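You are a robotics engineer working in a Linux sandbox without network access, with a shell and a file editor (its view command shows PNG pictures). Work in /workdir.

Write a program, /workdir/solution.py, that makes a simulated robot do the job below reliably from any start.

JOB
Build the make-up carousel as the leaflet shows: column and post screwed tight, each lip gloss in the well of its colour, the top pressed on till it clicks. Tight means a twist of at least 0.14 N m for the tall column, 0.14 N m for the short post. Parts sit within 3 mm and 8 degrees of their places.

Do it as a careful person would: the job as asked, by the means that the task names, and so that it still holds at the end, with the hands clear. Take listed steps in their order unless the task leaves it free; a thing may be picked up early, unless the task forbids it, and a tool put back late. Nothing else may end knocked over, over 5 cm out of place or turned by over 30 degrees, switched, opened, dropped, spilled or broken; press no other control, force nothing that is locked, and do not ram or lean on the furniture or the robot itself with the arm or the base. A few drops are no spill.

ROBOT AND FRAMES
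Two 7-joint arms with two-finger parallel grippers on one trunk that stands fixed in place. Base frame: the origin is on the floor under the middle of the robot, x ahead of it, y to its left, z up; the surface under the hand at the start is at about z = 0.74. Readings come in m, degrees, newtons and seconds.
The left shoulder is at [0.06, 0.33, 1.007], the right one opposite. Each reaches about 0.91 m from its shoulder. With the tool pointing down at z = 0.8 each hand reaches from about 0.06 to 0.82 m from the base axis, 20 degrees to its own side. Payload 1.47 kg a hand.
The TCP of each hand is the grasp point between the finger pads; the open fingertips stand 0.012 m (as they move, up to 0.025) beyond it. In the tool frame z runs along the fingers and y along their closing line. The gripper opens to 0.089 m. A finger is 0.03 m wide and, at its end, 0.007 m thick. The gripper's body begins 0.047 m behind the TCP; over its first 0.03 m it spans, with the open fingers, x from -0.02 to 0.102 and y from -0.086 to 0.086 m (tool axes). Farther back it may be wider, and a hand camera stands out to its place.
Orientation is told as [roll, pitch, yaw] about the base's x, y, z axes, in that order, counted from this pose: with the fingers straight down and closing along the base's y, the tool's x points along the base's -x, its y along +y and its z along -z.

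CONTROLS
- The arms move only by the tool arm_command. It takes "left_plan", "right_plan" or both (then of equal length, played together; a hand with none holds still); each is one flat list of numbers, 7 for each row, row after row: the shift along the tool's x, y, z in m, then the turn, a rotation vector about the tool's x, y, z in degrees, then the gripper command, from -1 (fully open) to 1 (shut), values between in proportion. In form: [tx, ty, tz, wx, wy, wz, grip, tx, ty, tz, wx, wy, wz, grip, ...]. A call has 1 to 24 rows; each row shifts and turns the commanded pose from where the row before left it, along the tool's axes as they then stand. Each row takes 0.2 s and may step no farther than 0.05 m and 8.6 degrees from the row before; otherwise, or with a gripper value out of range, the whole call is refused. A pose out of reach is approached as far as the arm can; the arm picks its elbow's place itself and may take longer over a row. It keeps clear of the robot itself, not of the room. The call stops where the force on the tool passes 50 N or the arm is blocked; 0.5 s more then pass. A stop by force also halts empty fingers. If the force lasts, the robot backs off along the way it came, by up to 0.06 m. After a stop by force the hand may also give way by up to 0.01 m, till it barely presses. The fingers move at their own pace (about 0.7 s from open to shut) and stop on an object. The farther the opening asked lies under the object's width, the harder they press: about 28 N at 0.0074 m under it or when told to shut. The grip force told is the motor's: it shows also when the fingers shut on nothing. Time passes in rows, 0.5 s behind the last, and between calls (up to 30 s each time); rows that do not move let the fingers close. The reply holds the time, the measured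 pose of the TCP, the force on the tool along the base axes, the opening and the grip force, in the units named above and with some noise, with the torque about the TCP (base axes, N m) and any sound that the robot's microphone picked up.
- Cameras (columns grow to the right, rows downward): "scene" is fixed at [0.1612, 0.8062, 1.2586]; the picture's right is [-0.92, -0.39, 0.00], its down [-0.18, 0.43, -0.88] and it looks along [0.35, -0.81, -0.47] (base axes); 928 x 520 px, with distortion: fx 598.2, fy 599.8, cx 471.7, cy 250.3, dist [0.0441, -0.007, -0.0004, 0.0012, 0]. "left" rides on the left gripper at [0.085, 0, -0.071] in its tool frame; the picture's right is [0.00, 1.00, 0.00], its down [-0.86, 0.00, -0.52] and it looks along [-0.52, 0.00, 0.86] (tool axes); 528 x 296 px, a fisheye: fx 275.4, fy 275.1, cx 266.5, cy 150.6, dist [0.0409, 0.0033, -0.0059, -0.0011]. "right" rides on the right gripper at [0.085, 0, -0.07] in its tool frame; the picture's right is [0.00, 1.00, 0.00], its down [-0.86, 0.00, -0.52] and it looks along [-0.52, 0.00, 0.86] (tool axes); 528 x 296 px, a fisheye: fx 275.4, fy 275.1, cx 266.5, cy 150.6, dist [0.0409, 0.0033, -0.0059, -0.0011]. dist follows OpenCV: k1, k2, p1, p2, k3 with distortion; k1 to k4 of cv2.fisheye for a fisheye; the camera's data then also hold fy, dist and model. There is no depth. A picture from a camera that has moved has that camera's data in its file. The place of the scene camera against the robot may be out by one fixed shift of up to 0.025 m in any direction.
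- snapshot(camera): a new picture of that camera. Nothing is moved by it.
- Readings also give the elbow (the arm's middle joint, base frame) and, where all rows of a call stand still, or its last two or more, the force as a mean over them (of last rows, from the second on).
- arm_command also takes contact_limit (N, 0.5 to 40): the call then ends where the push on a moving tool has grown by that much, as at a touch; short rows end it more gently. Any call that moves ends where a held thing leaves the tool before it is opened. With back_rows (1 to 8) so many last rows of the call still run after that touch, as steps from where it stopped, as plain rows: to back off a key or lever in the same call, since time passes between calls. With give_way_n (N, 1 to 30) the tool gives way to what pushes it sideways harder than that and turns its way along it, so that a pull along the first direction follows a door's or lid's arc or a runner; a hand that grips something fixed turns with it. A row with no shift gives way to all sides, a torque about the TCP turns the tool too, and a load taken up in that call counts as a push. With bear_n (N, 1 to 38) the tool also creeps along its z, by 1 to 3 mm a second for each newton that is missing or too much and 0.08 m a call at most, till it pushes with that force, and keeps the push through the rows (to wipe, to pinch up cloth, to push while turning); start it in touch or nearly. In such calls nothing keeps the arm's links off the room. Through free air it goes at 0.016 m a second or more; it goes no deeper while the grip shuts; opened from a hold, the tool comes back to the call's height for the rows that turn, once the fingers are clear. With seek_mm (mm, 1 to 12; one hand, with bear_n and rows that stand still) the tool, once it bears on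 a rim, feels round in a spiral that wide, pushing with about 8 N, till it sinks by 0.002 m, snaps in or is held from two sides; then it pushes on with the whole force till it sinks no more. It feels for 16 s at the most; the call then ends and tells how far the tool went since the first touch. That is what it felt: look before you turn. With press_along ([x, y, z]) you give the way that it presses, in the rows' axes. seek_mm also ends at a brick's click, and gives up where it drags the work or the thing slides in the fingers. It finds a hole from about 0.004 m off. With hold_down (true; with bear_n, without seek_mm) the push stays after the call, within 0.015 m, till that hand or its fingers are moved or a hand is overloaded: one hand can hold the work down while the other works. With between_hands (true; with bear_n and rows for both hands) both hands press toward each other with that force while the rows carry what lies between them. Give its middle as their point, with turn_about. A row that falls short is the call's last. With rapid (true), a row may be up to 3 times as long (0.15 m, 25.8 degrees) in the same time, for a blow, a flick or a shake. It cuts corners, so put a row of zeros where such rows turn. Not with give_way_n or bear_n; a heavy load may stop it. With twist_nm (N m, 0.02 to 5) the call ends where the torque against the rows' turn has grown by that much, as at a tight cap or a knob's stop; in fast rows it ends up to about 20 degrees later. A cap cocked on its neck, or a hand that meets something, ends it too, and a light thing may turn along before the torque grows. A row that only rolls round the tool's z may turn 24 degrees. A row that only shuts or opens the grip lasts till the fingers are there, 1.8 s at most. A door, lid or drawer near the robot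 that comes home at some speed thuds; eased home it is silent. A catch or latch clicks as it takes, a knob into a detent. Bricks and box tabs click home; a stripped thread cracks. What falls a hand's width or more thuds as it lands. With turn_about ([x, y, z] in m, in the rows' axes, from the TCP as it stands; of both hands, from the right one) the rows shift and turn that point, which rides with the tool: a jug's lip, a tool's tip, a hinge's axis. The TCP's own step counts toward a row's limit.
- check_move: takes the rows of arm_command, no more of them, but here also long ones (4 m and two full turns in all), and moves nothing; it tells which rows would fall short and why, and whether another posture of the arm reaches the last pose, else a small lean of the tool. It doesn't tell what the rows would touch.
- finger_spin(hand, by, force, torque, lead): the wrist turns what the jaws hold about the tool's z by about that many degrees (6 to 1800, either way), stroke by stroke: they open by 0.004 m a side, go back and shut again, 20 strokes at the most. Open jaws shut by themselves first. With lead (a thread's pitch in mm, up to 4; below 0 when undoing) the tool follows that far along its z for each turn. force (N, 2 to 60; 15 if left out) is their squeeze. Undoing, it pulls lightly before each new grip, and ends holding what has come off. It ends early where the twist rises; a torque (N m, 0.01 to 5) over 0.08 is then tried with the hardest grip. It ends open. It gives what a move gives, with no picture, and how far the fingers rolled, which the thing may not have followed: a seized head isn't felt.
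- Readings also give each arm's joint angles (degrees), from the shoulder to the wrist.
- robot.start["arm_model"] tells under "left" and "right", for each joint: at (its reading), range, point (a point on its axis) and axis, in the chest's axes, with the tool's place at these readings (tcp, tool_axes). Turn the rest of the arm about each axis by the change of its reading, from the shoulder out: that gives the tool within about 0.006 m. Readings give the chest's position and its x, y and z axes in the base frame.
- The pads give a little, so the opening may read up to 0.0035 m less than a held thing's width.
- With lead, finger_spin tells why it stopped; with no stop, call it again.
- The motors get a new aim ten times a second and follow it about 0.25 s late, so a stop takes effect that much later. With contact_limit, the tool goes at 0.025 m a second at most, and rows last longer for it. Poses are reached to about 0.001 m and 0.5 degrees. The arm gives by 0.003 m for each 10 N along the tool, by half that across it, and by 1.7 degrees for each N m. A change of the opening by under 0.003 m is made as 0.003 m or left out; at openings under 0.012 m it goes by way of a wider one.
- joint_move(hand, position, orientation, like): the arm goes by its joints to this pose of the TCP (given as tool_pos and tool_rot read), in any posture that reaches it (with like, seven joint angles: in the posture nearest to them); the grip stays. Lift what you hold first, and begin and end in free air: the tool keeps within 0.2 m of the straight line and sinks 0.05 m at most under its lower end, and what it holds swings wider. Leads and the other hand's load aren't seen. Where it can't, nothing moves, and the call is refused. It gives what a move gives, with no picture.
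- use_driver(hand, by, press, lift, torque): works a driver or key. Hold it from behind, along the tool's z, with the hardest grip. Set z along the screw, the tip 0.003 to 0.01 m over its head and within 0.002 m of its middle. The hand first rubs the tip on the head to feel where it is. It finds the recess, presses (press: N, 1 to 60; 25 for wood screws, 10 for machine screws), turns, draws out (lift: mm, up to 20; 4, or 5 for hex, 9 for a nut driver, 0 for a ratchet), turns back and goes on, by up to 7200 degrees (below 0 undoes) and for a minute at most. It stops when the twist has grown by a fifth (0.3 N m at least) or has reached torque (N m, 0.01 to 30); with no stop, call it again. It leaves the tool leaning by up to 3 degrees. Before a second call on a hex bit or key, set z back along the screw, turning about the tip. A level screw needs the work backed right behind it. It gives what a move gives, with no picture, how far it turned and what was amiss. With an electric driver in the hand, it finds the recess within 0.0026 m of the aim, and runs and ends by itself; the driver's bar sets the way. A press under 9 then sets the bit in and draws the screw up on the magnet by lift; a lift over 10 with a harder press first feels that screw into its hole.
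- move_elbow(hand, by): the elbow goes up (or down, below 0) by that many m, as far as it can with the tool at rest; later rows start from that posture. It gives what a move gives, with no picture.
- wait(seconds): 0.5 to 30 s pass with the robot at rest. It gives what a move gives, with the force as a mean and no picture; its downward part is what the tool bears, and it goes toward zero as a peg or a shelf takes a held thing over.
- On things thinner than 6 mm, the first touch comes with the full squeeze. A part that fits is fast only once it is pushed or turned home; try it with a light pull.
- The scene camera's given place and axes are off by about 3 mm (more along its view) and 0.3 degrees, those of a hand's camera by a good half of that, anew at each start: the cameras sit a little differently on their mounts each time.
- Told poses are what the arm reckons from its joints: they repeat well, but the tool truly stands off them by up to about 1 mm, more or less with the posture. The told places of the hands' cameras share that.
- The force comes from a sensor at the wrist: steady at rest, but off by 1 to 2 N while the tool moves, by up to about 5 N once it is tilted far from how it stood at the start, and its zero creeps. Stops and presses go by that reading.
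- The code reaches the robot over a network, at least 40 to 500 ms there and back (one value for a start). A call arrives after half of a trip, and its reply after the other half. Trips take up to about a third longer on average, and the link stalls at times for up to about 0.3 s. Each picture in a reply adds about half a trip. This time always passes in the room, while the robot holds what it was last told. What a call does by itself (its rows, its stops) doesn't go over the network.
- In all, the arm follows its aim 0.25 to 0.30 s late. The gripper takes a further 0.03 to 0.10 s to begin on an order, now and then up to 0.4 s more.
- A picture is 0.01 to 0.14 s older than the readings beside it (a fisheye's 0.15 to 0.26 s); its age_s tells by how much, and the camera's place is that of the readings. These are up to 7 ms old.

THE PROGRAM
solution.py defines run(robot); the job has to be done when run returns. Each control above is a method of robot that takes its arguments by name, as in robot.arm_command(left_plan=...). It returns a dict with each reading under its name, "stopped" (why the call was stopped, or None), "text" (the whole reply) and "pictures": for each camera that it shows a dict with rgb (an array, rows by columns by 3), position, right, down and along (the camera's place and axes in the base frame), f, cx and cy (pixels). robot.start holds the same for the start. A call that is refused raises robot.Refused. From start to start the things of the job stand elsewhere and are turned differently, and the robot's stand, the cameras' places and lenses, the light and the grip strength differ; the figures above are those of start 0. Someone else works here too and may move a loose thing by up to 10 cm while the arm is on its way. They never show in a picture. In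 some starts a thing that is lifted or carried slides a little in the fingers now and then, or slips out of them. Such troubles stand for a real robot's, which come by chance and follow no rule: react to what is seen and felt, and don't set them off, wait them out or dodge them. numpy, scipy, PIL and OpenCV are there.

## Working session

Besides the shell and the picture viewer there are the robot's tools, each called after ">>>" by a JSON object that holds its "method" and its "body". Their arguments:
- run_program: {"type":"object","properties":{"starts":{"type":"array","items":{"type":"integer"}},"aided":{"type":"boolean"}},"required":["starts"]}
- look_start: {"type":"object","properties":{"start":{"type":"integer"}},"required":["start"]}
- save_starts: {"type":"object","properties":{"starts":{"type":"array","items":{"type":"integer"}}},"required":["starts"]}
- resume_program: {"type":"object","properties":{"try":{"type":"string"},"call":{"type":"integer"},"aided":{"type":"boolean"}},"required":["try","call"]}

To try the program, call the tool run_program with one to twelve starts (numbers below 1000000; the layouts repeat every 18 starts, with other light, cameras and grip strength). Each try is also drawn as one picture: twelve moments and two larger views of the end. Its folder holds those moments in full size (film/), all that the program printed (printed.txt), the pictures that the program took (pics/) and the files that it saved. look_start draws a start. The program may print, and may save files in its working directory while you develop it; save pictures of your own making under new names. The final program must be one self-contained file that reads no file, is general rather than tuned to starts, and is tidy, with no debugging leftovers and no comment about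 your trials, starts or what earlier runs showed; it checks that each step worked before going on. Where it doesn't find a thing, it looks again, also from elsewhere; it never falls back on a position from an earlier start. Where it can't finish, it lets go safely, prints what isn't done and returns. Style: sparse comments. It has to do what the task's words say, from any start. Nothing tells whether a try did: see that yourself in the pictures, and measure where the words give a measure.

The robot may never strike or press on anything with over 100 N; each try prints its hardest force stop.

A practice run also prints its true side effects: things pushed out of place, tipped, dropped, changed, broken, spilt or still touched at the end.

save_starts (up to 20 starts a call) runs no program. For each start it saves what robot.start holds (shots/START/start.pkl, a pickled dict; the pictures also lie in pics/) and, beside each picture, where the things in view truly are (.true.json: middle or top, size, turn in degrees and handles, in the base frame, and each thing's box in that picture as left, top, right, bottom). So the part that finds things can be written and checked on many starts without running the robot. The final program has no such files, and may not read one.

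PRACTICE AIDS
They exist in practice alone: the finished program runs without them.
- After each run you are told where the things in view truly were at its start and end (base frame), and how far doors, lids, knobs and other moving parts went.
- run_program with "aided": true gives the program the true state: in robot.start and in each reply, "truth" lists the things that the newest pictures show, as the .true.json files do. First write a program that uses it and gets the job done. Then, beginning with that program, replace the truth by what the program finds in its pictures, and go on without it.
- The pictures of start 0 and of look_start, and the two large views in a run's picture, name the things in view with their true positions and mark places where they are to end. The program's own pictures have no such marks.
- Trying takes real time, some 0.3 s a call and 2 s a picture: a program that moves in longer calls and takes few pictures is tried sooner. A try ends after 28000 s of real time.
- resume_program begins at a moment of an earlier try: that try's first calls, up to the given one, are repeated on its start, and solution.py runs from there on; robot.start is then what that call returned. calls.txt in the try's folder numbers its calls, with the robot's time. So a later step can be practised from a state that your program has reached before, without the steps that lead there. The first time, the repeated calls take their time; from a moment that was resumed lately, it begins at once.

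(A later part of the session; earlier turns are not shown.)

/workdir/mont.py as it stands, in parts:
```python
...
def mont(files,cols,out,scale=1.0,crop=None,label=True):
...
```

```bash
cd /workdir && cat src/3_arm.py src/4_bench.py
```

```text
# ---------------------------------------------------------------- the arms

class Trouble(Exception):
    """Something went wrong that a new attempt may mend."""


def tool_at(x, y, z, yaw, lean=0.0):
    """A tool pose; lean tips the wrist toward the camera's side."""
    return pose(x, y, z, pitch=-lean, yaw=yaw) @ pose(pitch=180)


def tilt_of(T):
    """The level rotation vector that takes straight down to the tool's axis."""
    axis = np.cross(-UP, T[:3, 2])
    return axis / (norm(axis) + 1e-12) * np.radians(between(-UP, T[:3, 2]))


def difference(a, b):
    """The shift and the rotation vector from pose a to pose b, in the base frame."""
    return np.r_[b[:3, 3] - a[:3, 3], Rotation.from_matrix(b[:3, :3] @ a[:3, :3].T).as_rotvec()]


def changed(T, change):
    out = twist(change) @ pose(*-T[:3, 3]) @ T
    return moved(out, *T[:3, 3])


def jaws(opening):
    return float(np.clip((0.0448 - opening) / 0.0455, -1, 1))


class Arm:
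    def __init__(self, robot, name):
        self.robot, self.name, self.side = robot, name, 1 if name == "left" else -1
        self.shoulder = np.array([0.06, 0.33 * self.side, 1.007])
        self.grip, self.width = -1.0, 0.0
        self.held = self.hold = self.hold_seen = None
        self.note(robot.start)
        self.aim, self.eye = self.tool, Eye(robot.start["pictures"][name], self.tool)

    def note(self, reply):
        read = lambda key: np.array(reply[f"{self.name}_{key}"])
        self.tool = pose(*read("tool_pos"), *read("tool_rot")) @ pose(pitch=180)
        self.opening, self.force, self.torque = float(read("opening")), read("wrist_force"), read("ft_torque")
        self.reply = reply
        self.stopped = reply.get("stopped") or ("out of reach" if "out of reach" in reply["text"] else None)

    @property
    def gripping(self):
        return self.opening > self.width - 0.004

    def wrist(self, T):
        """How far the arm has to stretch for a pose, and the turn of its last joint counted from the stop."""
        back = apply(inv(T), self.shoulder) + [0, 0, 0.2467]
        return np.hypot(norm(back[:2]) - 0.076, back[2]), self.side * bearing(back) % 360

    def spin(self, T):
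        """The tool's turn about the vertical, unwrapped to lie within the last joint's range."""
        yaw = bearing(-Rotation.from_rotvec(-tilt_of(T)).apply(T[:3, 0]))
        rough = bearing(T[:3, 3] - self.shoulder) + self.side * self.wrist(T)[1]
        return rough + wrap(yaw - rough)

    def rows(self, poses):
        rows = []
        for a, b in zip([self.aim] + poses, poses):
            step = inv(a) @ b
            rows += [*step[:3, 3], *Rotation.from_matrix(step[:3, :3]).as_rotvec(degrees=True), self.grip]
        return {f"{self.name}_plan": [float(value) for value in rows]}

    def play(self, poses, rest=0, **options):
        """Goes through the poses, one a row, and tells whether it got to the last."""
        poses = list(poses) or [self.aim]
        poses += poses[-1:] * rest
        for chunk in np.array_split(np.arange(len(poses)), -(-len(poses) // 24)):
            chunk = [poses[i] for i in chunk]
            self.note(self.robot.arm_command(**self.rows(chunk), **options))
            if self.stopped and "on the row's line" in self.stopped:
                way = [changed(a, difference(a, b) * k / 20) for a, b in zip([self.aim] + chunk, chunk) for k in range(21)]
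                self.aim = min(way, key=lambda T: norm(difference(T, self.tool) * [1, 1, 1, .05, .05, .05]))
            else:
                self.aim = self.tool if self.stopped or "bear_n" in options else chunk[-1]
            if self.held and not self.gripping:
                trace("slip", None, None, None, f"{self.opening} {self.width} {self.stopped} {vec(self.tool)}")
                raise Trouble(f"the {self.held} slipped out of the fingers")
            if self.stopped:
                return False
        return True

    def line(self, goal, step=0.02, **options):
        change = difference(self.aim, goal)
        count = int(max(norm(change[:3]) / step, np.degrees(norm(change[3:])) / 6)) + 1
        return self.play([changed(self.aim, change * (k + 1) / count) for k in range(count)], **options)

    def swing(self, goal):
        """Goes by the joints into the posture with the elbow up and the shoulder leaning forward."""
        angles = Rotation.from_matrix(goal[:3, :3] @ DOWN).as_euler("xyz", degrees=True)
        like = [-bearing(goal[:3, 3] - self.shoulder) - 15 * self.side, 20, 15 * self.side, 100, 0, 70,
                self.wrist(goal)[1] - 180]
        try:
            self.note(self.robot.joint_move(hand=self.name, position=goal[:3, 3].tolist(), orientation=angles.tolist(),
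                                            like=[float(angle) for angle in like]))
            self.aim = self.tool if self.stopped else goal
        except self.robot.Refused:
            pass

    def settle(self, goal, within=0.0004):
        """Brings the held part's base to its place for this pose, making up for the joints' sticking."""
        self.line(goal, 0.005)
        for _ in range(5):
            miss = (goal @ self.hold - self.tool @ self.hold)[:3, 3]
            if norm(miss[:2]) < within and abs(miss[2]) < 0.0015:
                break
            aim = moved(self.aim, *0.7 * miss)
            self.play([moved(aim, z=0.003), aim])

    def lower(self, z, step, limit):
        """Goes straight down till the TCP is at z, and tells whether it got there without a touch."""
        return self.line(moved(self.aim, z=z - self.tool[2, 3]), step, contact_limit=limit)

    def set_opening(self, opening):
        self.grip = jaws(opening) if opening else 1.0
        self.play([])

    def look(self):
        picture = self.robot.snapshot(camera=self.name)["pictures"][self.name]
        view = View(picture, self.eye, self.opening)
        self.tool = view.tool
        return view


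# ---------------------------------------------------------------- looking and moving about

COUNTS = {"large deck": 1, "foot": 1, "small deck": 1, "column": 1, "top": 1, "pot": 4,
          **dict.fromkeys(GLOSSES, 1), "post": 1, "ring": 2, "divider": 4}
LOOKOUTS = {"left": ((.40, .08, 0), (.60, .04, -10), (.62, .34, 12), (.40, .36, 25)),
            "right": ((.40, -.42, -35), (.62, -.42, -22), (.62, -.16, 0), (.40, -.14, 0))}
SURE = 0.4
STRETCH = 0.632


def rise(poses, points, heights):
    """How far each pose would have to go up for the points to clear the heights."""
    poses = np.array(poses)
    points = points @ poses[:, :3, :3].transpose(0, 2, 1) + poses[:, None, :3, 3]
    return (heights[cells(points)] + TABLE - points[..., 2]).max(1)


class Bench:
    def __init__(self, robot):
        self.robot, self.arms = robot, [Arm(robot, "left"), Arm(robot, "right")]
        self.parts, self.doubted, self.maps = [], [], {}
        self.table = self.active = self.site = None

    def every(self, *kinds):
        return [part for part in self.parts if part.kind in kinds]

    def one(self, kind):
        return self.every(kind)[0]

    def heights(self, margin, *without):
        if self.table is None:
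            return np.zeros(GRID.shape[:2])
        parts = [part for part in self.parts if part not in without + tuple(arm.held for arm in self.arms)]
        state = b"".join(part.T.tobytes() for part in parts)
        if self.maps.get(margin, [None])[0] != state:
            self.maps[margin] = state, cv2.dilate(self.table.heights(parts), disc(margin))
        return self.maps[margin][1]

    def update(self, part, T):
        """Gives a part a new pose and takes along what stands on it."""
        for other in self.parts:
            if other.on is part:
                self.update(other, T @ inv(part.T) @ other.T)
        part.T = T

    def route(self, arm, goal):
        """A way to the goal that keeps the hand and its load just clear of all things."""
        start, s = arm.aim, np.linspace(0, 1, 121)[:, None]
        ends = [np.r_[T[:3, 3], arm.spin(T), tilt_of(T)] for T in (start, goal)]
        way = ends[0] * (1 - s) + ends[1] * s
        make = lambda row: changed(tool_at(*row[:4]), np.r_[0, 0, 0, row[4:]])
        points = hand_points(round(arm.opening, 3), 0.015)
        if arm.held:
            points = np.vstack([points, apply(arm.hold, arm.held.shape.points)])
        floor = way[:, 2] + rise([make(row) for row in way], points, self.heights(0.015)) + 0.015
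        effort = lambda d: np.maximum(norm(d[..., :3]) / 0.04, (abs(d[..., 3]) + np.degrees(norm(d[..., 4:]))) / 8)
        way[:, 2] = np.maximum(way[:, 2], (floor - 0.025 * effort(ends[1] - ends[0]) * abs(s - s.T)).max(1))
        way = np.vstack([ends[0], way, ends[1]])
        spent = np.r_[0, np.cumsum(effort(np.diff(way, axis=0)) + 1e-9)]
        calls = int(spent[-1] / 19) + 1
        count = int(spent[-1] / calls) + 3
        pace = np.cumsum(np.tile(np.minimum(1, np.minimum(np.arange(count), np.arange(count)[::-1]) / 2 + 0.5), calls))
        way = np.array([np.interp(pace / pace[-1] * spent[-1], spent, column) for column in way.T]).T
        return [[make(row) for row in leg] for leg in np.split(way, calls)]

    def travel(self, arm, goal):
        for other in self.arms:
            if other is not arm and norm((other.aim - self.parking(other))[:3, 3]) > 0.01:
                self.drive(other, self.parking(other))
        self.active = arm
        self.drive(arm, goal)

    @staticmethod
    def parking(arm):
        return tool_at(0.42, 0.66 * arm.side, 1.05, 110 * arm.side)

    def drive(self, arm, goal):
        for _ in range(3):
            legs = self.route(arm, goal)
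            if all(arm.play(leg, rest=2 * (leg is legs[-1])) for leg in legs):
                if norm(difference(arm.tool, goal) * [1, 1, .5, .08, .08, .08]) < 0.0018:
                    return
                arm.aim = arm.tool
                if norm(difference(arm.tool, goal)) < 0.02 and arm.line(goal, rest=2):
                    return
            else:
                trace("blocked", None, None, None, f"{arm.stopped} {vec(arm.tool)} {vec(goal)}")
                arm.line(moved(arm.aim, z=0.03))
                high = tool_at(0.5, 0.33 * arm.side, 1.1, 135 * arm.side)
                if all(arm.play(leg) for leg in self.route(arm, high)):
                    arm.swing(high)
        raise Trouble(f"the {arm.name} arm didn't get there")

    def look_from(self, arm, T):
        arm.grip = -1.0
        self.travel(arm, moved(T, z=max(0, rise([T], hand_points(0.089, 0.015), self.heights(0.015))[0] + 0.02)))
        return arm.look()

    def overview(self, shift=0.0):
        views = []
        for arm in self.arms:
            for x, y, yaw in LOOKOUTS[arm.name]:
                views.append(self.look_from(arm, tool_at(x - shift, y + shift * arm.side, 0.98, yaw + 800 * shift * arm.side)))
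            if arm.eye.table_colour is None:
                arm.eye.table_colour = np.median(np.vstack([view.table_pixels() for view in views[-4:]]), 0)
        return views

    def nearest_arm(self, point):
        return min(self.arms, key=lambda arm: norm(point[:2] - arm.shoulder[:2]))

    def look_around(self, point):
        arm = self.nearest_arm(point)
        out = (point - arm.shoulder)[:2]
        x, y = arm.shoulder[:2] + out * np.clip(norm(out), 0.35, 0.62) / norm(out)
        for turn in (60, 180, 300):
            yield self.look_from(arm, tool_at(x, y, TABLE + 0.17, bearing(out) + arm.side * turn))

    def search(self, part):
        """Looks for a part round its last place, then all over the table."""
        views, others = [], [other for other in self.parts if other is not part and other not in self.doubted]
        for look in (lambda: self.look_around(part.middle), self.overview, lambda: self.overview(0.05)):
            views += [view.without(others) for view in look()]
            found = detect(part.kind, views, others, fallen=True)
            trace("search", None, None, None, f"{part} {[(round(p.score, 2), vec(p.T)) for p in found[:2]]}")
            if found and found[0].score > SURE:
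                self.update(part, found[0].T)
                part.shape, part.wells = found[0].shape, found[0].wells
                return
        raise Trouble(f"the {part} is nowhere to be seen")

    def doubt(self, part):
        self.doubted.append(part)
        return Trouble(f"the {part} isn't where it should be")

    def survey(self):
        for arm in self.arms:
            arm.line(moved(arm.aim, z=max(0, 1.05 - arm.aim[2, 3])))
            arm.swing(self.parking(arm))
        views = []
        for shift in (0.0, 0.05):
            views += self.overview(shift)
            found, missing = [], []
            for kind, count in COUNTS.items():
                seen = rack_guess(views) if kind == "divider" else detect(kind, views, found)
                seen = [part for part in seen[:count] if part.score > (SURE if shift == 0 else 0.8 * SURE)]
                found += seen
                missing += [kind] * (count - len(seen))
            if not missing:
                break
        self.parts, self.table = found, Table(views, found)
        return missing

    def unhidden(self, view, part):
        """The view without whatever may hide the part."""
        return view.without([other for other in self.parts if other is not part and other is not part.on], part.middle[2])

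    def measure(self, part, *views):
        """The part as the views show it, if it stands about where it should."""
        views = [self.unhidden(view, part) for view in views]
        yaws = range(-12, 13, 4) if part.kind in GLOSSES or not part.upright else (0,)
        seen = examine(part.kind, part.T, yaws, views, 0.012, part.wells)
        trace("sight", views[0], seen.shape, seen.T, f"{part} {seen.score:.2f} {dif(part.T, seen.T)}")
        return seen if seen.score > 0.8 * SURE else None

    def sight(self, part, *views):
        seen = self.measure(part, *views)
        if not seen:
            raise self.doubt(part)
        self.update(part, seen.T)

    def calibrate(self, arm, deck):
        """Finds the camera's true place on the hand by turning it over a deck."""
        poses = [tool_at(*deck.T[:2, 3], TABLE + 0.085, bearing(deck.middle - arm.shoulder) + arm.side * turn)
                 for turn in (50, 170, 290)]
        views = [self.unhidden(self.look_from(arm, T), deck) for T in poses]
        seen = [examine(deck.kind, deck.T, (0,), [view], wells=deck.wells) for view in views]
        if any(part.score < 0.3 or norm(part.middle - seen[0].middle) > 0.012 for part in seen):
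            raise self.doubt(deck)
        middle = np.mean([part.middle for part in seen], 0)
        error = np.mean([(part.middle - middle) @ view.camera[:3, :3] for view, part in zip(views, seen)], 0)
        arm.eye.mount = arm.eye.mount @ pose(*-error)
        deck.T, share = fit(deck.shape, moved(seen[-1].T, *middle - seen[-1].middle), views, (3, 3, .3, .15, .15, 3),
                            reaches=(5, 3, 2, 1.5, 1.5), eye=arm.eye)
        trace("cal", views[0], deck.shape, deck.T, f"{arm.name} {share:.2f} {vec(arm.eye.mount)}")
```

```bash
cd /workdir && cat src/5_handle.py src/6_job.py
```

```text
# ---------------------------------------------------------------- picking up and setting down

# In mm: the width between the jaws, and how far from the base the fingertips take a standing and a lying part.
GRIPS = {"foot": (15, 28), "ring": (34, 1.2), "large deck": (28, 10), "small deck": (27.5, 18), "column": (24.5, 48, 40),
         "post": (24.5, 8, 14), "divider": (3, 29, 28), "pot": (40, 32, 24), "top": (14, 17.5),
         **dict.fromkeys(GLOSSES, (18, 41, 28))}
# How far the TCP stands to the camera's side of a part, which keeps the wrist off the column.
OFFSETS = {"divider": 10, "pot": 4}
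LEANS = (0, 8, -8, 16, -16, 24, -24, 32, -32, 40)
# Angles between the hand and a lying part's axis: those that serve to stand it up, and those that only lift it.
TIPPING, LIFTING = (38, -52, 45, -60), (90, -90, 106, -106, 74, -74, 122, -122)
SLACK = 0.012
MARGINS = {0.0025: np.inf, 0.006: 1.5, 0.012: 0.5, 0.02: 0.2}


def grip_width(part):
    return GRIPS[part.kind][0] * MM


def top_grasps(part, most_lean):
    """Groups of tool poses in the frame of an upright part, each with a penalty."""
    for lean in (lean for lean in LEANS if abs(lean) <= most_lean):
        offset, tip = OFFSETS.get(part.kind, 0), GRIPS[part.kind][1]
        if part.kind == "ring":
            offset = -7 * np.sign(lean)
            tip += 8 * abs(np.sin(np.radians(lean)))
        elif part.kind == "post":
            tip += 8 * abs(np.sin(np.radians(lean)))
        T = tool_at(0, 0, 0, 0, lean)
        T = moved(T, *UP * tip * MM - apply(T, [-offset * MM, 0, fingertip(grip_width(part))]))
        yield abs(lean) / 8, [turn @ T for turn in turns(part)]


def side_grasps(part, leans):
    """The same for a lying part."""
    up = bearing(part.T[2])
    for k, lean in enumerate(leans):
        T = tool_at(0, 0, 0, up + 180 * (lean > 0), lean)
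        over_axis = max(-0.004, 0.0018 + 0.015 * abs(np.cos(np.radians(lean))) + TABLE - part.middle[2])
        tip = apply(pose(yaw=up), [over_axis, 0, GRIPS[part.kind][2] * MM])
        yield 0.2 * k, [moved(T, *tip - fingertip(grip_width(part)) * T[:3, 2])]


def turns(part):
    return [pose(yaw=yaw) for yaw in range(0, 360, part.shape.period if part.kind in GLOSSES + ("divider",) else 15)]


class Handler(Bench):
    def costs(self, arm, poses, part, spare=0.0):
        """How awkward it is for the hand to stand round the part in each pose."""
        stretch, roll = np.array([arm.wrist(moved(T, z=0.05)) for T in poses]).T
        cost = np.where(stretch > STRETCH - spare, np.inf, 20 * np.maximum(0, abs(stretch - 0.45) - 0.15))
        cost += 0.06 * np.maximum(0, abs(roll - 180) - 150) + 0.0005 * abs(arm.side * roll - arm.spin(arm.aim))
        for margin, weight in MARGINS.items():
            points = hand_points(round(grip_width(part) + SLACK, 3), max(0.006, margin))
            left = np.flatnonzero(np.isfinite(cost))
            if len(left):
                cost[left] += np.where(rise([poses[i] for i in left], points, self.heights(margin, part)) > 0, weight, 0)
        return cost

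    def plan(self, part, groups, places=()):
        """The cost, the arm and the grasp that best serve to take the part, and to bring it to one of the places."""
        best = (np.inf, None, None)
        for (penalty, grasps), arm in itertools.product(groups, self.arms):
            cost = penalty + 0.3 * (arm is not self.active)
            if cost < best[0]:
                picks = self.costs(arm, [part.T @ G for G in grasps], part)
                cost += picks.min()
                if places and cost < best[0]:
                    cost += self.costs(arm, [T @ G for T in places for G in grasps], part, 0.008).min()
                if cost < best[0]:
                    best = cost, arm, grasps[picks.argmin()]
        return best

    def pick(self, part, plan):
        """Looks at the part closely, grips it and lifts it clear."""
        _, arm, G = plan
        if arm is None:
            raise Trouble(f"no way to take the {part}")
        before, width, T = part.corners, grip_width(part), part.T @ G
        above = moved(T, z=max(TABLE + 0.085, before[:, 2].max() + 0.04) - T[2, 3])
        sides = (0.022, -0.022) if part.kind == "divider" else (0,)
        self.sight(part, *[self.look_from(arm, above @ pose(y=side)) for side in sides])
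        if norm(part.corners - before).max() > 0.01:
            raise Trouble(f"the {part} has moved")
        T = part.T @ G
        above = moved(T, z=arm.aim[2, 3] - T[2, 3])
        arm.grip = jaws(width + SLACK)
        arm.line(above, rest=2)
        if arm.line(moved(T, *(arm.aim - arm.tool)[:2, 3]), 0.005, contact_limit=5):
            arm.set_opening(0)
            if -0.0045 < arm.opening - width < 0.002:
                miss = difference(np.eye(4), inv(arm.tool) @ T) * [1, 0, 1, 0, 1, 0]
                arm.held, arm.width, arm.hold, part.on = part, arm.opening, twist(miss) @ inv(G), None
                view = arm.look()
                seen = self.gauge(arm, view, arm.hold, (5, 0.2, 0.2, 0.2, 0.2, 1))
                if abs(seen - arm.hold)[0, 3] > 0.0025:
                    arm.hold = seen
                arm.hold_seen = self.gauge(arm, view, arm.hold)
                trace("took", None, None, None, f"{arm.name} {arm.opening:.4f} {arm.force} {vec(arm.tool)}")
                arm.line(moved(arm.aim, *0.02 * (part.T[:3, 2] if part.upright else UP)), 0.005)
                arm.line(moved(arm.aim, z=max(0, above[2, 3] - arm.aim[2, 3])))
                return arm
            trace("nogrip", None, None, None, f"{arm.opening:.4f}")
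            arm.set_opening(width + SLACK)
        trace("nopick", None, None, None, f"{arm.stopped} {dif(T, arm.tool)}")
        arm.line(above)
        raise Trouble(f"no grip on the {part}")

    def gauge(self, arm, view, hold, sigma=(3, 0.3, 3, 0.3, 5, 1)):
        """The held part's pose in the hand, as the picture shows it."""
        T, share = fit(arm.held.shape, arm.tool @ hold, [view], sigma, frame=arm.tool, reaches=(6, 4, 3, 2, 1.5))
        trace("gauge", view, arm.held.shape, T, f"{arm.held} {share:.2f} {dif(hold, inv(arm.tool) @ T)} {true_hold(arm)}")
        return inv(arm.tool) @ T

    def check_hold(self, arm):
        """Takes a picture and allows for any sliding in the fingers."""
        view, part = arm.look(), arm.held
        seen = self.gauge(arm, view, arm.hold_seen)
        if norm(apply(seen - arm.hold_seen, part.shape.corners)).max() > 0.003:
            arm.hold, arm.hold_seen = seen @ inv(arm.hold_seen) @ arm.hold, seen
        self.update(part, arm.tool @ arm.hold)
        return view

    def release(self, arm, T):
        part, arm.held = arm.held, None
        self.update(part, T)
        arm.set_opening(grip_width(part) + SLACK)
        arm.line(moved(arm.aim, z=part.corners[:, 2].max() + 0.04 - arm.aim[2, 3]), 0.01)

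    def best_place(self, arm, poses, penalties=0):
        """Which of the held part's poses suits the hand best."""
        cost = self.costs(arm, [T @ inv(arm.hold) for T in poses], arm.held) + penalties
        if not np.isfinite(cost.min()):
            raise Trouble(f"no room for the hand with the {arm.held}")
        return poses[cost.argmin()]

    def set_down(self, arm, T):
        self.travel(arm, moved(T @ inv(arm.hold), z=0.02))
        self.check_hold(arm)
        goal = T @ inv(arm.hold)
        arm.line(moved(goal, z=0.006), 0.005)
        arm.lower(goal[2, 3] - 0.004, 0.0012, 3)
        trace("down", None, None, None, f"{bool(arm.stopped)} {dif(goal, arm.tool)} {arm.force} {vec(T)}")
        self.release(arm, T)

    def free_spots(self, arm, part, count=8):
        """Places within easy reach where the part stands clear of all else, each with a penalty."""
        taken = (self.heights(0.0025, part) > 0) | (self.table.top == 0)
        if self.site is not None and part.kind != "foot":
            taken |= norm(GRID - self.site) < 0.12
        room = distances(taken) - (part.shape.radius if part.upright else part.shape.height / 2)
        cost = 40 * np.maximum(0, 0.045 - room) + 2 * norm(GRID - part.middle[:2])
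        for other in self.arms:
            reach = norm(GRID - other.shoulder[:2])
            cost += 20 * np.maximum(0, abs(reach - 0.5) - 0.12) if other is arm else 5 * part.upright * np.maximum(0, reach - 0.68)
        return [(xy, cost[cells(xy)]) for xy in peaks(np.where(room > 0.01, -cost, -np.inf), 0.05, -np.inf, count)]

    def put_away(self, arm, upright):
        """Sets the held part on a free spot: standing, or lying so that it is easy to stand up."""
        part = arm.held
        rest = pose() if upright else moved(part.T, *-part.middle[:2], part.shape.corners[:, 1].max() + TABLE - part.middle[2])
        rest = moved(rest, z=TABLE * upright)
        poses, penalties = [], []
        for (xy, penalty), yaw in itertools.product(self.free_spots(arm, part), range(0, 360, 30)):
            poses.append(pose(*xy, yaw=yaw) @ rest)
            penalties.append(penalty)
        if not upright:
            penalties += np.min([self.costs(arm, [T @ G for T in poses], part) + penalty
                                 for penalty, (G,) in side_grasps(Part(part.kind, rest), TIPPING)], 0)
        self.set_down(arm, self.best_place(arm, poses, np.array(penalties)))

    def shift(self, part):
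        upright, rest = part.upright, part.T
        arm = self.pick(part, self.plan(part, top_grasps(part, 40) if upright else side_grasps(part, LIFTING)))
        self.put_away(arm, upright)

    def stand_up(self, part):
        if self.plan(part, side_grasps(part, TIPPING))[0] > 2.5:
            self.shift(part)
        self.put_away(self.pick(part, self.plan(part, side_grasps(part, TIPPING))), upright=True)

    def fetch(self, part, places, most_lean):
        """Picks the part up in a way that suits one of the places, and first moves it if that takes it."""
        if not part.upright:
            self.stand_up(part)
        if self.plan(part, top_grasps(part, most_lean), places)[0] > 6:
            self.shift(part)
        return self.pick(part, self.plan(part, top_grasps(part, most_lean), places))


# ---------------------------------------------------------------- the job

# The leaflet's steps: a part, what it goes on, and in mm the height of its seat there and how far
# over the seat it first meets something and its close fit begins.
STEPS = (("ring", "foot", 16, 50, 37), ("large deck", "foot", 25, 41, 28.5), ("column", "large deck", 29.4, 12, 12),
         *[("divider", "large deck", 3.6, 14, 10)] * 4, *[("pot", "large deck", 3.6, 8, 8)] * 4,
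         ("ring", "column", 66, 50, 37), ("small deck", "column", 75, 41, 28), ("post", "small deck", 29, 12, 12),
         *[(colour, "small deck", 3.6, 13, 13) for colour in GLOSSES], ("top", "post", 56, 7.5, 7.5))
SEARCH = [(0, 0), (0, 0), *ring_of(1.3, 6), *ring_of(2.6, 12)]
# How far each kind has to be from the carousel's axis, and the trouble of moving it away.
CLEARANCES = {"large deck": (0.085, 4), "small deck": (0.11, 2), "pot": (0.11, 1), "column": (0.11, 50),
              "divider": (0.11, 50), **dict.fromkeys(("ring", "post", "top") + GLOSSES, (0.12, 1))}
TWIST, PITCH, PRESS = 0.22, 1.25, 37


class Job(Handler):
    done = 0

    def choose_site(self):
        """A place for the carousel that both arms reach and that takes the least clearing."""
        reach = np.max([norm(GRID - arm.shoulder[:2]) for arm in self.arms], 0)
        cost = 30 * np.maximum(0, reach - 0.6) + 50 * (reach > 0.66) + norm(GRID - self.one("foot").middle[:2])
        cost += 50 * (distances(1 - self.table.top) < 0.09) + 50 * (distances(self.table.fixed) < 0.11)
        for part in self.every(*CLEARANCES):
            gap, trouble = CLEARANCES[part.kind]
            spare = distances(footprint(part.corners)) - gap
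            cost += np.where(spare < 0.004, trouble, 0.3 * np.maximum(0, 1 - spare / 0.02))
        self.site = cheapest(cost)
        trace("site", None, None, None, f"{self.site * 1e3} {cost.min():.1f}")

    def clear_site(self):
        for part in self.every(*CLEARANCES):
            if part.on is None and distances(footprint(part.corners))[cells(self.site)] < CLEARANCES[part.kind][0] - 0.006:
                self.shift(part) if part.upright else self.stand_up(part)

    def place_foot(self):
        foot = self.one("foot")
        self.choose_site()
        self.clear_site()
        if norm(foot.middle[:2] - self.site) > 0.005:
            place = pose(*self.site, TABLE)
            arm = self.fetch(foot, [place], 16)
            self.set_down(arm, self.best_place(arm, [place @ turn for turn in turns(foot)]))
            self.sight(foot, self.look_from(arm, arm.aim))

    def seats(self, kind, base, height):
        """The free seats for this kind of part, in the frame of the part that it goes on."""
        radius, yaws = 0, (0,)
        if kind in GLOSSES:
            radius, yaws = WELL_R, (90 * base.wells.index(kind),)
        elif kind in ("divider", "pot"):
            radius, yaws = (SLOT_R, range(0, 360, 90)) if kind == "divider" else (SEAT_R, range(45, 360, 90))
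        seats = [pose(yaw=yaw) @ pose(radius * MM, 0, height * MM) for yaw in yaws]
        return [seat for seat in seats
                if all(norm((base.T @ seat - other.T)[:3, 3]) > 0.015 for other in self.every(kind) if other.on is base)]

    def enter(self, arm, goal, lead, entry):
        """Lowers the held part till it has entered its close fit, feeling about for it if need be."""
        home = goal[2, 3]
        if lead > entry + 0.005:
            arm.settle(moved(goal, z=lead + 0.004), 0.001)
            if not arm.lower(home + entry + 0.003, 0.002, 4):
                trace("lead", None, None, None, f"{dif(goal, arm.tool)}")
                return False
        for x, y in SEARCH:
            arm.settle(moved(goal @ pose(x * MM, y * MM), z=entry + 0.003))
            arm.lower(home + entry - 0.005, 0.0007, 4)
            trace("try", None, None, None, f"{x:.1f} {y:.1f} at{(inv(goal) @ arm.tool)[:2, 3] * 1e3} z{dif(goal, arm.tool)[2]:.1f} F{arm.force} {'HIT' if arm.stopped else ''}")
            if arm.tool[2, 3] < home + entry - 0.0035:
                return True
        return False

    def lower_home(self, arm, home):
        arm.lower(home - 0.003, 0.002, 6)
        trace("home", None, None, None, f"{1e3 * (arm.tool[2, 3] - home):.1f} F{arm.force} {'HIT' if arm.stopped else ''}")
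        return abs(arm.tool[2, 3] - home) < 0.0025

    def screw_home(self, arm, home):
        arm.lower(home, 0.0007, 4)
        trace("thread", None, None, None, f"{1e3 * (arm.tool[2, 3] - home):.1f} F{arm.force} {'HIT' if arm.stopped else ''}")
        for _ in range(3):
            arm.note(self.robot.finger_spin(hand=arm.name, by=900, force=30, torque=TWIST, lead=PITCH))
            arm.aim, arm.grip = arm.tool, jaws(arm.opening)
            trace("spin", None, None, None, f"{1e3 * (arm.tool[2, 3] - home):.1f} {arm.reply['text'][arm.reply['text'].find('fingers rolled'):]!r}")
            if "torque asked for" in arm.reply["text"]:
                return abs(arm.tool[2, 3] - home) < 0.003
        return False

    def press_home(self, arm, home):
        for _ in range(16):
            arm.line(moved(arm.aim, z=-0.002), 0.0007)
            trace("press", None, None, None, f"{1e3 * (arm.tool[2, 3] - home):.1f} F{arm.force} {arm.stopped} {arm.reply.get('heard')}")
            if "snap" in arm.reply["text"] or "click" in arm.reply["text"]:
                arm.line(moved(arm.aim, z=0.0003 * max(0, arm.force[2] - 3)), 0.001)
                return True
            if arm.force[2] > PRESS or arm.stopped:
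                break
        return False

    def install(self, kind, onto, height, lead, entry):
        self.clear_site()
        base, lead, entry = self.one(onto), lead * MM, entry * MM
        seats, lean = self.seats(kind, base, height), 24 if kind in GLOSSES + ("pot", "divider") else 0
        loose = sorted((part for part in self.every(kind) if part.on is None), key=lambda part: norm(part.middle[:2] - self.site))
        part = loose[0 if kind == "ring" else -1]
        arm = self.fetch(part, [base.T @ seat for seat in seats], lean)
        seat = inv(base.T) @ self.best_place(arm, [base.T @ seat @ turn for seat in seats for turn in turns(part)])
        aside = pose(-0.02, (part.shape.radius + 0.06) * arm.side) if kind in DECKS else pose()
        self.travel(arm, moved(base.T @ seat @ inv(arm.hold) @ aside, z=lead + 0.015))
        self.sight(base, self.check_hold(arm))
        goal = base.T @ seat @ inv(arm.hold)
        if kind in DECKS:
            self.travel(arm, moved(goal, z=lead + 0.015))
        drive_home = {"column": self.screw_home, "post": self.screw_home, "top": self.press_home}.get(kind, self.lower_home)
        if not (self.enter(arm, goal, lead, entry) and drive_home(arm, goal[2, 3])):
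            arm.line(moved(arm.aim, z=goal[2, 3] + lead + 0.015 - arm.aim[2, 3]), 0.002, contact_limit=7)
            raise Trouble(f"the {part} didn't go home")
        self.release(arm, base.T @ seat)
        part.on = base
        self.confirm(part, [self.look_from(arm, arm.aim @ pose(y=0.025 * (kind == "divider")))])

    def confirm(self, part, views):
        """Makes sure that a mounted part is seen in its seat, from elsewhere if need be."""
        for view in itertools.chain(views, self.look_around(part.middle)):
            seen = self.measure(part, view)
            if seen and norm((seen.T - part.T)[:3, 3]) < 0.004:
                return
        part.on = None
        raise self.doubt(part)

    def recover(self):
        """Empties the hands and finds whatever has gone astray."""
        for arm in self.arms:
            part = arm.held
            if part and arm.gripping:
                self.check_hold(arm)
                self.put_away(arm, part.upright)
            elif part:
                arm.held, part.T = None, pose(*(arm.tool @ arm.hold)[:2, 3], TABLE)
                self.doubted.append(part)
        while self.doubted:
            self.search(self.doubted[-1])
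            self.doubted.pop()

    def persist(self, action, *args):
        for _ in range(5):
            try:
                self.recover()
                return action(*args)
            except Trouble as trouble:
                print(f"Trying again: {trouble}.")
                last = trouble
                halt(self)
        raise last

    def prepare(self):
        missing = self.survey()
        if missing:
            raise Trouble(f"not found: {', '.join(missing)}")
        for arm, kind in zip(self.arms[::-1], DECKS[::-1]):
            self.persist(self.calibrate, arm, self.one(kind))
        self.persist(self.place_foot)

    def build(self):
        for step in STEPS[self.done:]:
            self.persist(self.install, *step)
            self.done += 1
            save(self, self.done)

    def finish(self):
        """Lets go of everything and takes the hands away."""
        for arm in self.arms:
            with contextlib.suppress(Trouble, self.robot.Refused):
                if arm.held and arm.gripping:
                    self.put_away(arm, arm.held.upright)
            with contextlib.suppress(Trouble, self.robot.Refused):
                arm.held = None
                arm.set_opening(0.089)
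                self.drive(arm, self.parking(arm))


def run(robot):
    job = Job(robot)
    try:
        job.prepare()
        job.build()
        print("The carousel is built.")
    except (Trouble, robot.Refused) as trouble:
        print(f"Stopped, as {trouble}. Not fitted: {', '.join(step[0] for step in STEPS[job.done:])}.")
    job.finish()
```

```bash
cd /workdir && cat dev.py ed.py mont.py t_find.py build.sh; ls runs; ls runs/027_start2 runs/027_start2/pics | head -80
```

```text
# ---- dev only
import re, pickle, os, sys, time
np.set_printoptions(precision=1, suppress=True, linewidth=200)
class Spy:
    def __init__(self, robot, n=0):
        self.r, self.n, self.start, self.Refused = robot, n, dict(robot.start), robot.Refused
        if len(self.start.get('pictures', {})) < 3:
            self.start['pictures'] = {h: self.snapshot(camera=h)['pictures'][h] for h in ('left', 'right')}
    def __getattr__(self, name):
        f = getattr(self.r, name)
        def g(**k):
            self.n += 1
            o = f(**k)
            if o.get('truth'): TRUTH[:] = o['truth']['things'] if isinstance(o['truth'], dict) else o['truth']
            with open('log.txt', 'a') as fl:
                opt = {a: (len(b)//7 if 'plan' in a else b) for a, b in k.items()}
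                h = k.get('hand', 'left' if 'left_plan' in k else 'right')
                extra = [l for l in o['text'].split('\n') if not re.match(r'(left|right)_|chest|time|(left|right) joints allow', l)]
                print(self.n, name, opt, *([o['time']] + [o[f'{h}_{x}'] for x in ('tool_pos', 'tool_rot', 'wrist_force', 'ft_torque', 'opening', 'joint angles')] + extra if 'time' in o and name != 'snapshot' else extra if name == 'check_move' else []), file=fl)
            return o
        return g
def overlay(v, parts, name, k=2):
    im = np.clip(v.balanced(.1)*290, 0, 255).astype(np.uint8)[:, :, ::-1]; im = cv2.resize(im, None, fx=k, fy=k, interpolation=cv2.INTER_CUBIC)
    m = cv2.resize(v.clear, None, fx=k, fy=k, interpolation=0); im[cv2.morphologyEx(m, cv2.MORPH_GRADIENT, np.ones((2, 2), np.uint8)) > 0] = (255, 0, 0)
    for shape, T in parts:
        for x, y in (v.outline(shape, T)[1]+.5)*k-.5: cv2.circle(im, (int(x*8), int(y*8)), 4, (0, 255, 0), -1, cv2.LINE_AA, 3)
    cv2.imwrite(name+'.png', im)
def vec(T): return np.r_[T[:3, 3]*1e3, Rotation.from_matrix(T[:3, :3]).as_euler('xyz', degrees=True)]
def dif(a, b): d = difference(a, b); return np.r_[d[:3]*1e3, np.degrees(d[3:])]
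def save(job, name):
    st = dict(parts=[{**vars(p), 'shape': None, 'on': job.parts.index(p.on) if p.on else None} for p in job.parts], table=vars(job.table),
              arms=[dict(eye=vars(a.eye), grip=a.grip, aim=a.aim, hold=a.hold, width=a.width, hold_seen=a.hold_seen, held=job.parts.index(a.held) if a.held else None) for a in job.arms], done=job.done, site=job.site, doubted=[job.parts.index(p) for p in job.doubted])
    pickle.dump(st, open(f'state_{name}.pkl', 'wb')); print('SAVED', name, '+', job.robot.n)
def load(job, path):
    st = pickle.load(open('/workdir/runs/'+path, 'rb'))
    job.parts = [Part(d['kind'], d['T']) for d in st['parts']]
    for p, d in zip(job.parts, st['parts']):
        vars(p).update(d); p.shape = small_deck(p.wells) if p.wells else SHAPES[p.kind]
        p.on = None if d['on'] is None else job.parts[d['on']]
    job.done = st.get('done', sum(p.on is not None for p in job.parts))
    job.site = st.get('site', job.one('foot').T[:2, 3]); job.doubted = [job.parts[i] for i in st.get('doubted', [])]
    job.table = Table.__new__(Table); vars(job.table).update(st['table'])
    for a, d in zip(job.arms, st['arms']):
        vars(a.eye).update(d['eye']); a.grip, a.aim, a.hold = d['grip'], d['aim'], d['hold']
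        a.width, a.hold_seen = d.get('width', 0), d.get('hold_seen')
        a.held = None if d['held'] is None else job.parts[d['held']]
TRACE, TRUTH, HALTS = [0], [], [99]
QUIET = ['took', 'gauge', 'sight', 'try', 'home', 'down', 'cal', 'site', 'thread', 'spin', 'press']
def trace(tag, view, shape, T, text):
    TRACE[0] += 1
    if view is not None: overlay(view, [(shape, T)], f'o{TRACE[0]:03d}_{tag}')
    print(TRACE[0], tag, text, file=open('trace.txt', 'a'))
_print = print
def print(*a, **k):
    if 'file' not in k: _print(*a, file=open('trace.txt', 'a'))
    if 'file' in k or not str(a[0]).startswith('SAVED'): _print(*a, **k)
class Halt(Exception): pass
def halt(job):
    save(job, f'trouble{TRACE[0]}')
    HALTS[0] -= 1
    if HALTS[0] < 0: raise Halt
def true_hold(arm):
    if not TRUTH: return ''
    m = apply(arm.tool @ arm.hold, [0, 0, arm.held.shape.height / 2])
    t = min(TRUTH, key=lambda t: norm(np.array(t['centre']) - m))
    d = (np.array(t['centre']) - m) @ arm.tool[:3, :3] * 1e3
    return f"true {d}" if norm(d) < 30 else ''
def probe(b, arm, goal, z0, z1, offsets, limit=2, step=.0006):
    for dx, dy in offsets:
        g = goal @ pose(dx*MM, dy*MM)
        arm.line(moved(g, z=z0), .005); pre = (inv(goal) @ arm.tool)[:3, 3]*1e3
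        ok = arm.line(moved(g, z=z1), step, contact_limit=limit)
        print((dx, dy), 'pre', pre[:2], 'IN ' if ok else 'HIT', (inv(goal) @ arm.tool)[:2, 3]*1e3, 'z%.1f' % dif(goal, arm.tool)[2], 'F', arm.force)
        arm.line(moved(arm.aim, z=z0-(arm.aim-goal)[2, 3]), .005)
def sub(f,a,b):
    f='/workdir/'+f;s=open(f).read();assert s.count(a)==1,(f,s.count(a),a);open(f,'w').write(s.replace(a,b))
def cut(f,a,b,new):
    f='/workdir/'+f;s=open(f).read();i=s.index(a);j=s.index(b,i+1) if b else len(s);open(f,'w').write(s[:i]+new+s[j:])
import sys,cv2,numpy as np
def mont(files,cols,out,scale=1.0,crop=None,label=True):
    ims=[]
    for f in files:
        im=cv2.imread(f) if isinstance(f,str) else f
        if crop: im=im[crop[1]:crop[3],crop[0]:crop[2]]
        im=cv2.resize(im,None,fx=scale,fy=scale,interpolation=cv2.INTER_AREA if scale<1 else cv2.INTER_CUBIC)
        if label and isinstance(f,str): cv2.putText(im,f[-32:],(3,14),0,0.45,(0,255,255),1)
        ims.append(im)
    h=max(i.shape[0] for i in ims);w=max(i.shape[1] for i in ims)
    rows=(len(ims)+cols-1)//cols
    M=np.zeros((rows*h,cols*w,3),np.uint8)
    for k,i in enumerate(ims): M[k//cols*h:k//cols*h+i.shape[0],k%cols*w:k%cols*w+i.shape[1]]=i
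    cv2.imwrite(out,M)
import sys,json,glob,time,pickle
exec(open('src/1_see.py').read()+open('src/2_find.py').read())
def newEye():
    e=Eye.__new__(Eye);e.mount=np.eye(4);e.table_colour=None;return e
def loadview(f,eye,opening=.0888):
    d=json.load(open(f[:-4]+'.json'));d['rgb']=cv2.imread(f)[:,:,::-1]
    C=pose(*d['position']);C[:3,:3]=Rotation.from_matrix(np.array([d['right'],d['down'],d['along']]).T).as_matrix()
    M=pose(.085,0,-.0703);M[:3,:3]=np.array([[0,1,0],[-.8562,0,-.5166],[-.5166,0,.8562]]).T
    eye.tool=inv(M)
    return View(d,eye,opening)
def loadsurvey(d,n=8):
    eyes={h:newEye() for h in('left','right')}
    vs=[loadview(f,eyes[f[:-4].split('_')[-1]]) for f in sorted(glob.glob(d+'/pics/*.png'))[3:3+n]]
    for e in eyes.values(): e.table_colour=np.median(np.vstack([v.table_pixels() for v in vs if v.eye is e]),0)
    return vs
def overlay(v,parts,k=2):
    im=np.clip(v.balanced(.1)*290,0,255).astype(np.uint8)[:,:,::-1];im=cv2.resize(im,None,fx=k,fy=k,interpolation=cv2.INTER_CUBIC)
    im[cv2.resize(v.clear,None,fx=k,fy=k,interpolation=0)==0,0]+=50
    for p in parts:
        for x,y in (v.outline(p.shape,p.T)[1]+.5)*k-.5: cv2.circle(im,(int(x*8),int(y*8)),4,(0,255,0),-1,cv2.LINE_AA,3)
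    return im
if __name__=='__main__':
  maps=[]
  for i in map(int,sys.argv[1:]):
    t=time.time();vs=loadsurvey(f'runs/005_start{i}');known=[]
    tr={tuple(t['centre']):t for c in('scene','left','right') for t in json.load(open(f'shots/{i}/pics/000_{c}.true.json'))['things']}
    s=f'{i}: '
    for kind,n in [('large deck',1),('foot',1),('small deck',1),('column',1),('top',1),('pot',4),*[(c,1) for c in GLOSSES],('post',1),('ring',2),('divider',4)]:
        f=rack_guess(vs) if kind=='divider' else detect(kind,vs,known);known+=f[:n]
        err=[min(norm(np.array(c[:2])-p.middle[:2]) for c in tr) for p in f[:n]] if kind not in('small deck','column','top','post') else [0]
        s+=f'{kind[:5]} {min([p.score for p in f[:n]]+[1]):.2f}/{f[n].score if len(f)>n else 0:.2f}'+(f' ERR{max(err)*1e3:.0f}' if max(err)>.004 else '')+(' MISSING' if len(f)<n else '')+'; '
    print(s,''.join(c[0] for c in known[2].wells),round(time.time()-t))
    tb=Table(vs,known);H=tb.heights(known)
    im=cv2.applyColorMap(np.uint8(np.clip(np.sqrt(H/.25),0,1)*255),cv2.COLORMAP_TURBO);im[tb.top==0]//=2;maps.append(im[::-1,::-1].copy())
    pickle.dump((tb.top,tb.fixed,[(p.kind,p.T) for p in known]),open(f'v/world{i}.pkl','wb'))
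  from mont import mont
  mont(maps,3,'v/a.png');mont([overlay(v,known) for v in vs[1:7:4]],2,'v/b.png')
#!/bin/bash
# ./build.sh [dev files...]
cd /workdir
cat src/[1-9]_*.py "$@" > solution.py && python3 -m py_compile solution.py && wc -l solution.py
002_start0
003_start0
004_start0
005_start0
005_start1
005_start2
005_start3
005_start4
005_start5
005_start6
005_start7
005_start8
006_start0
007_start0
008_start0
009_start0
010_start0
011_start0
012_start0
013_start0
014_start0
015_start0
016_start0
017_start0
018_start0
019_start0
020_start0
021_start0
022_start0
023_start0
024_start0
025_start0
026_start0
027_start1
027_start2
027_start3
027_start4
runs/027_start2:
calls.txt
film
film.png
log.txt
pics
printed.txt
solution.py
state_trouble0.pkl
state_trouble3.pkl
state_trouble6.pkl
trace.txt

runs/027_start2/pics:
000_left.json
000_left.png
000_right.json
000_right.png
000_scene.json
000_scene.png
008_left.json
008_left.png
010_left.json
010_left.png
013_left.json
013_left.png
015_left.json
015_left.png
019_right.json
019_right.png
022_right.json
022_right.png
024_right.json
024_right.png
027_right.json
027_right.png
030_right.json
030_right.png
032_right.json
032_right.png
035_right.json
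035_right.png
039_right.json
039_right.png
041_right.json
041_right.png
044_right.json
044_right.png
049_left.json
049_left.png
052_left.json
052_left.png
054_left.json
054_left.png
057_left.json
057_left.png
061_right.json
061_right.png
063_right.json
063_right.png
065_right.json
065_right.png
068_right.json
068_right.png
073_left.json
073_left.png
076_left.json
076_left.png
078_left.json
078_left.png
080_left.json
080_left.png
084_right.json
084_right.png
086_right.json
086_right.png
089_right.json
089_right.png
091_right.json
091_right.png
```

```bash
cd /workdir && cat runs/027_start2/trace.txt; cat > t2.py <<'E'
import glob
from mont import mont
fs=sorted(glob.glob('runs/027_start2/pics/*.png'))[3:]
mont(fs[:14],3,'v/a.png',1.0)
E
python3 t2.py
```

```text
Trying again: the small deck isn't where it should be.
SAVED trouble0 + 27
1 search small deck [(np.float64(0.01), array([290.4,  -8.7, 740. ,   0. ,  -0. , -33.8])), (np.float64(0.0), array([282.3,  21.8, 740. ,  -0. ,  -0. , -16.3]))]
2 search small deck [(np.float64(0.01), array([ 868. , -189.4,  740. ,   -0. ,    0. ,   51.6])), (np.float64(0.0), array([360.8, 478.6, 740. ,   0. ,  -0. ,  21.6]))]
3 search small deck [(np.float64(0.01), array([ 862.4, -207.9,  740. ,   -0. ,    0. ,  -31.4])), (np.float64(0.0), array([219.1, 176.8, 740. ,   0. ,   0. , -43.9]))]
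Trying again: the small deck is nowhere to be seen.
SAVED trouble3 + 72
4 search small deck [(np.float64(0.0), array([282.1,  50.4, 740. ,   0. ,   0. , -17.4])), (np.float64(0.0), array([ 494.6, -222.5,  740. ,   -0. ,   -0. ,  -50.4]))]
5 search small deck [(np.float64(0.04), array([ 855.2, -336.2,  740. ,    0. ,    0. , -112.1])), (np.float64(0.02), array([ 868.7, -188.9,  740. ,   -0. ,    0. ,   51.6]))]
6 search small deck [(np.float64(0.03), array([ 854.3, -335.9,  740. ,    0. ,    0. ,  -98.3])), (np.float64(0.02), array([ 867.4, -188.8,  740. ,   -0. ,    0. ,   74.8]))]
Trying again: the small deck is nowhere to be seen.
SAVED trouble6 + 116
```

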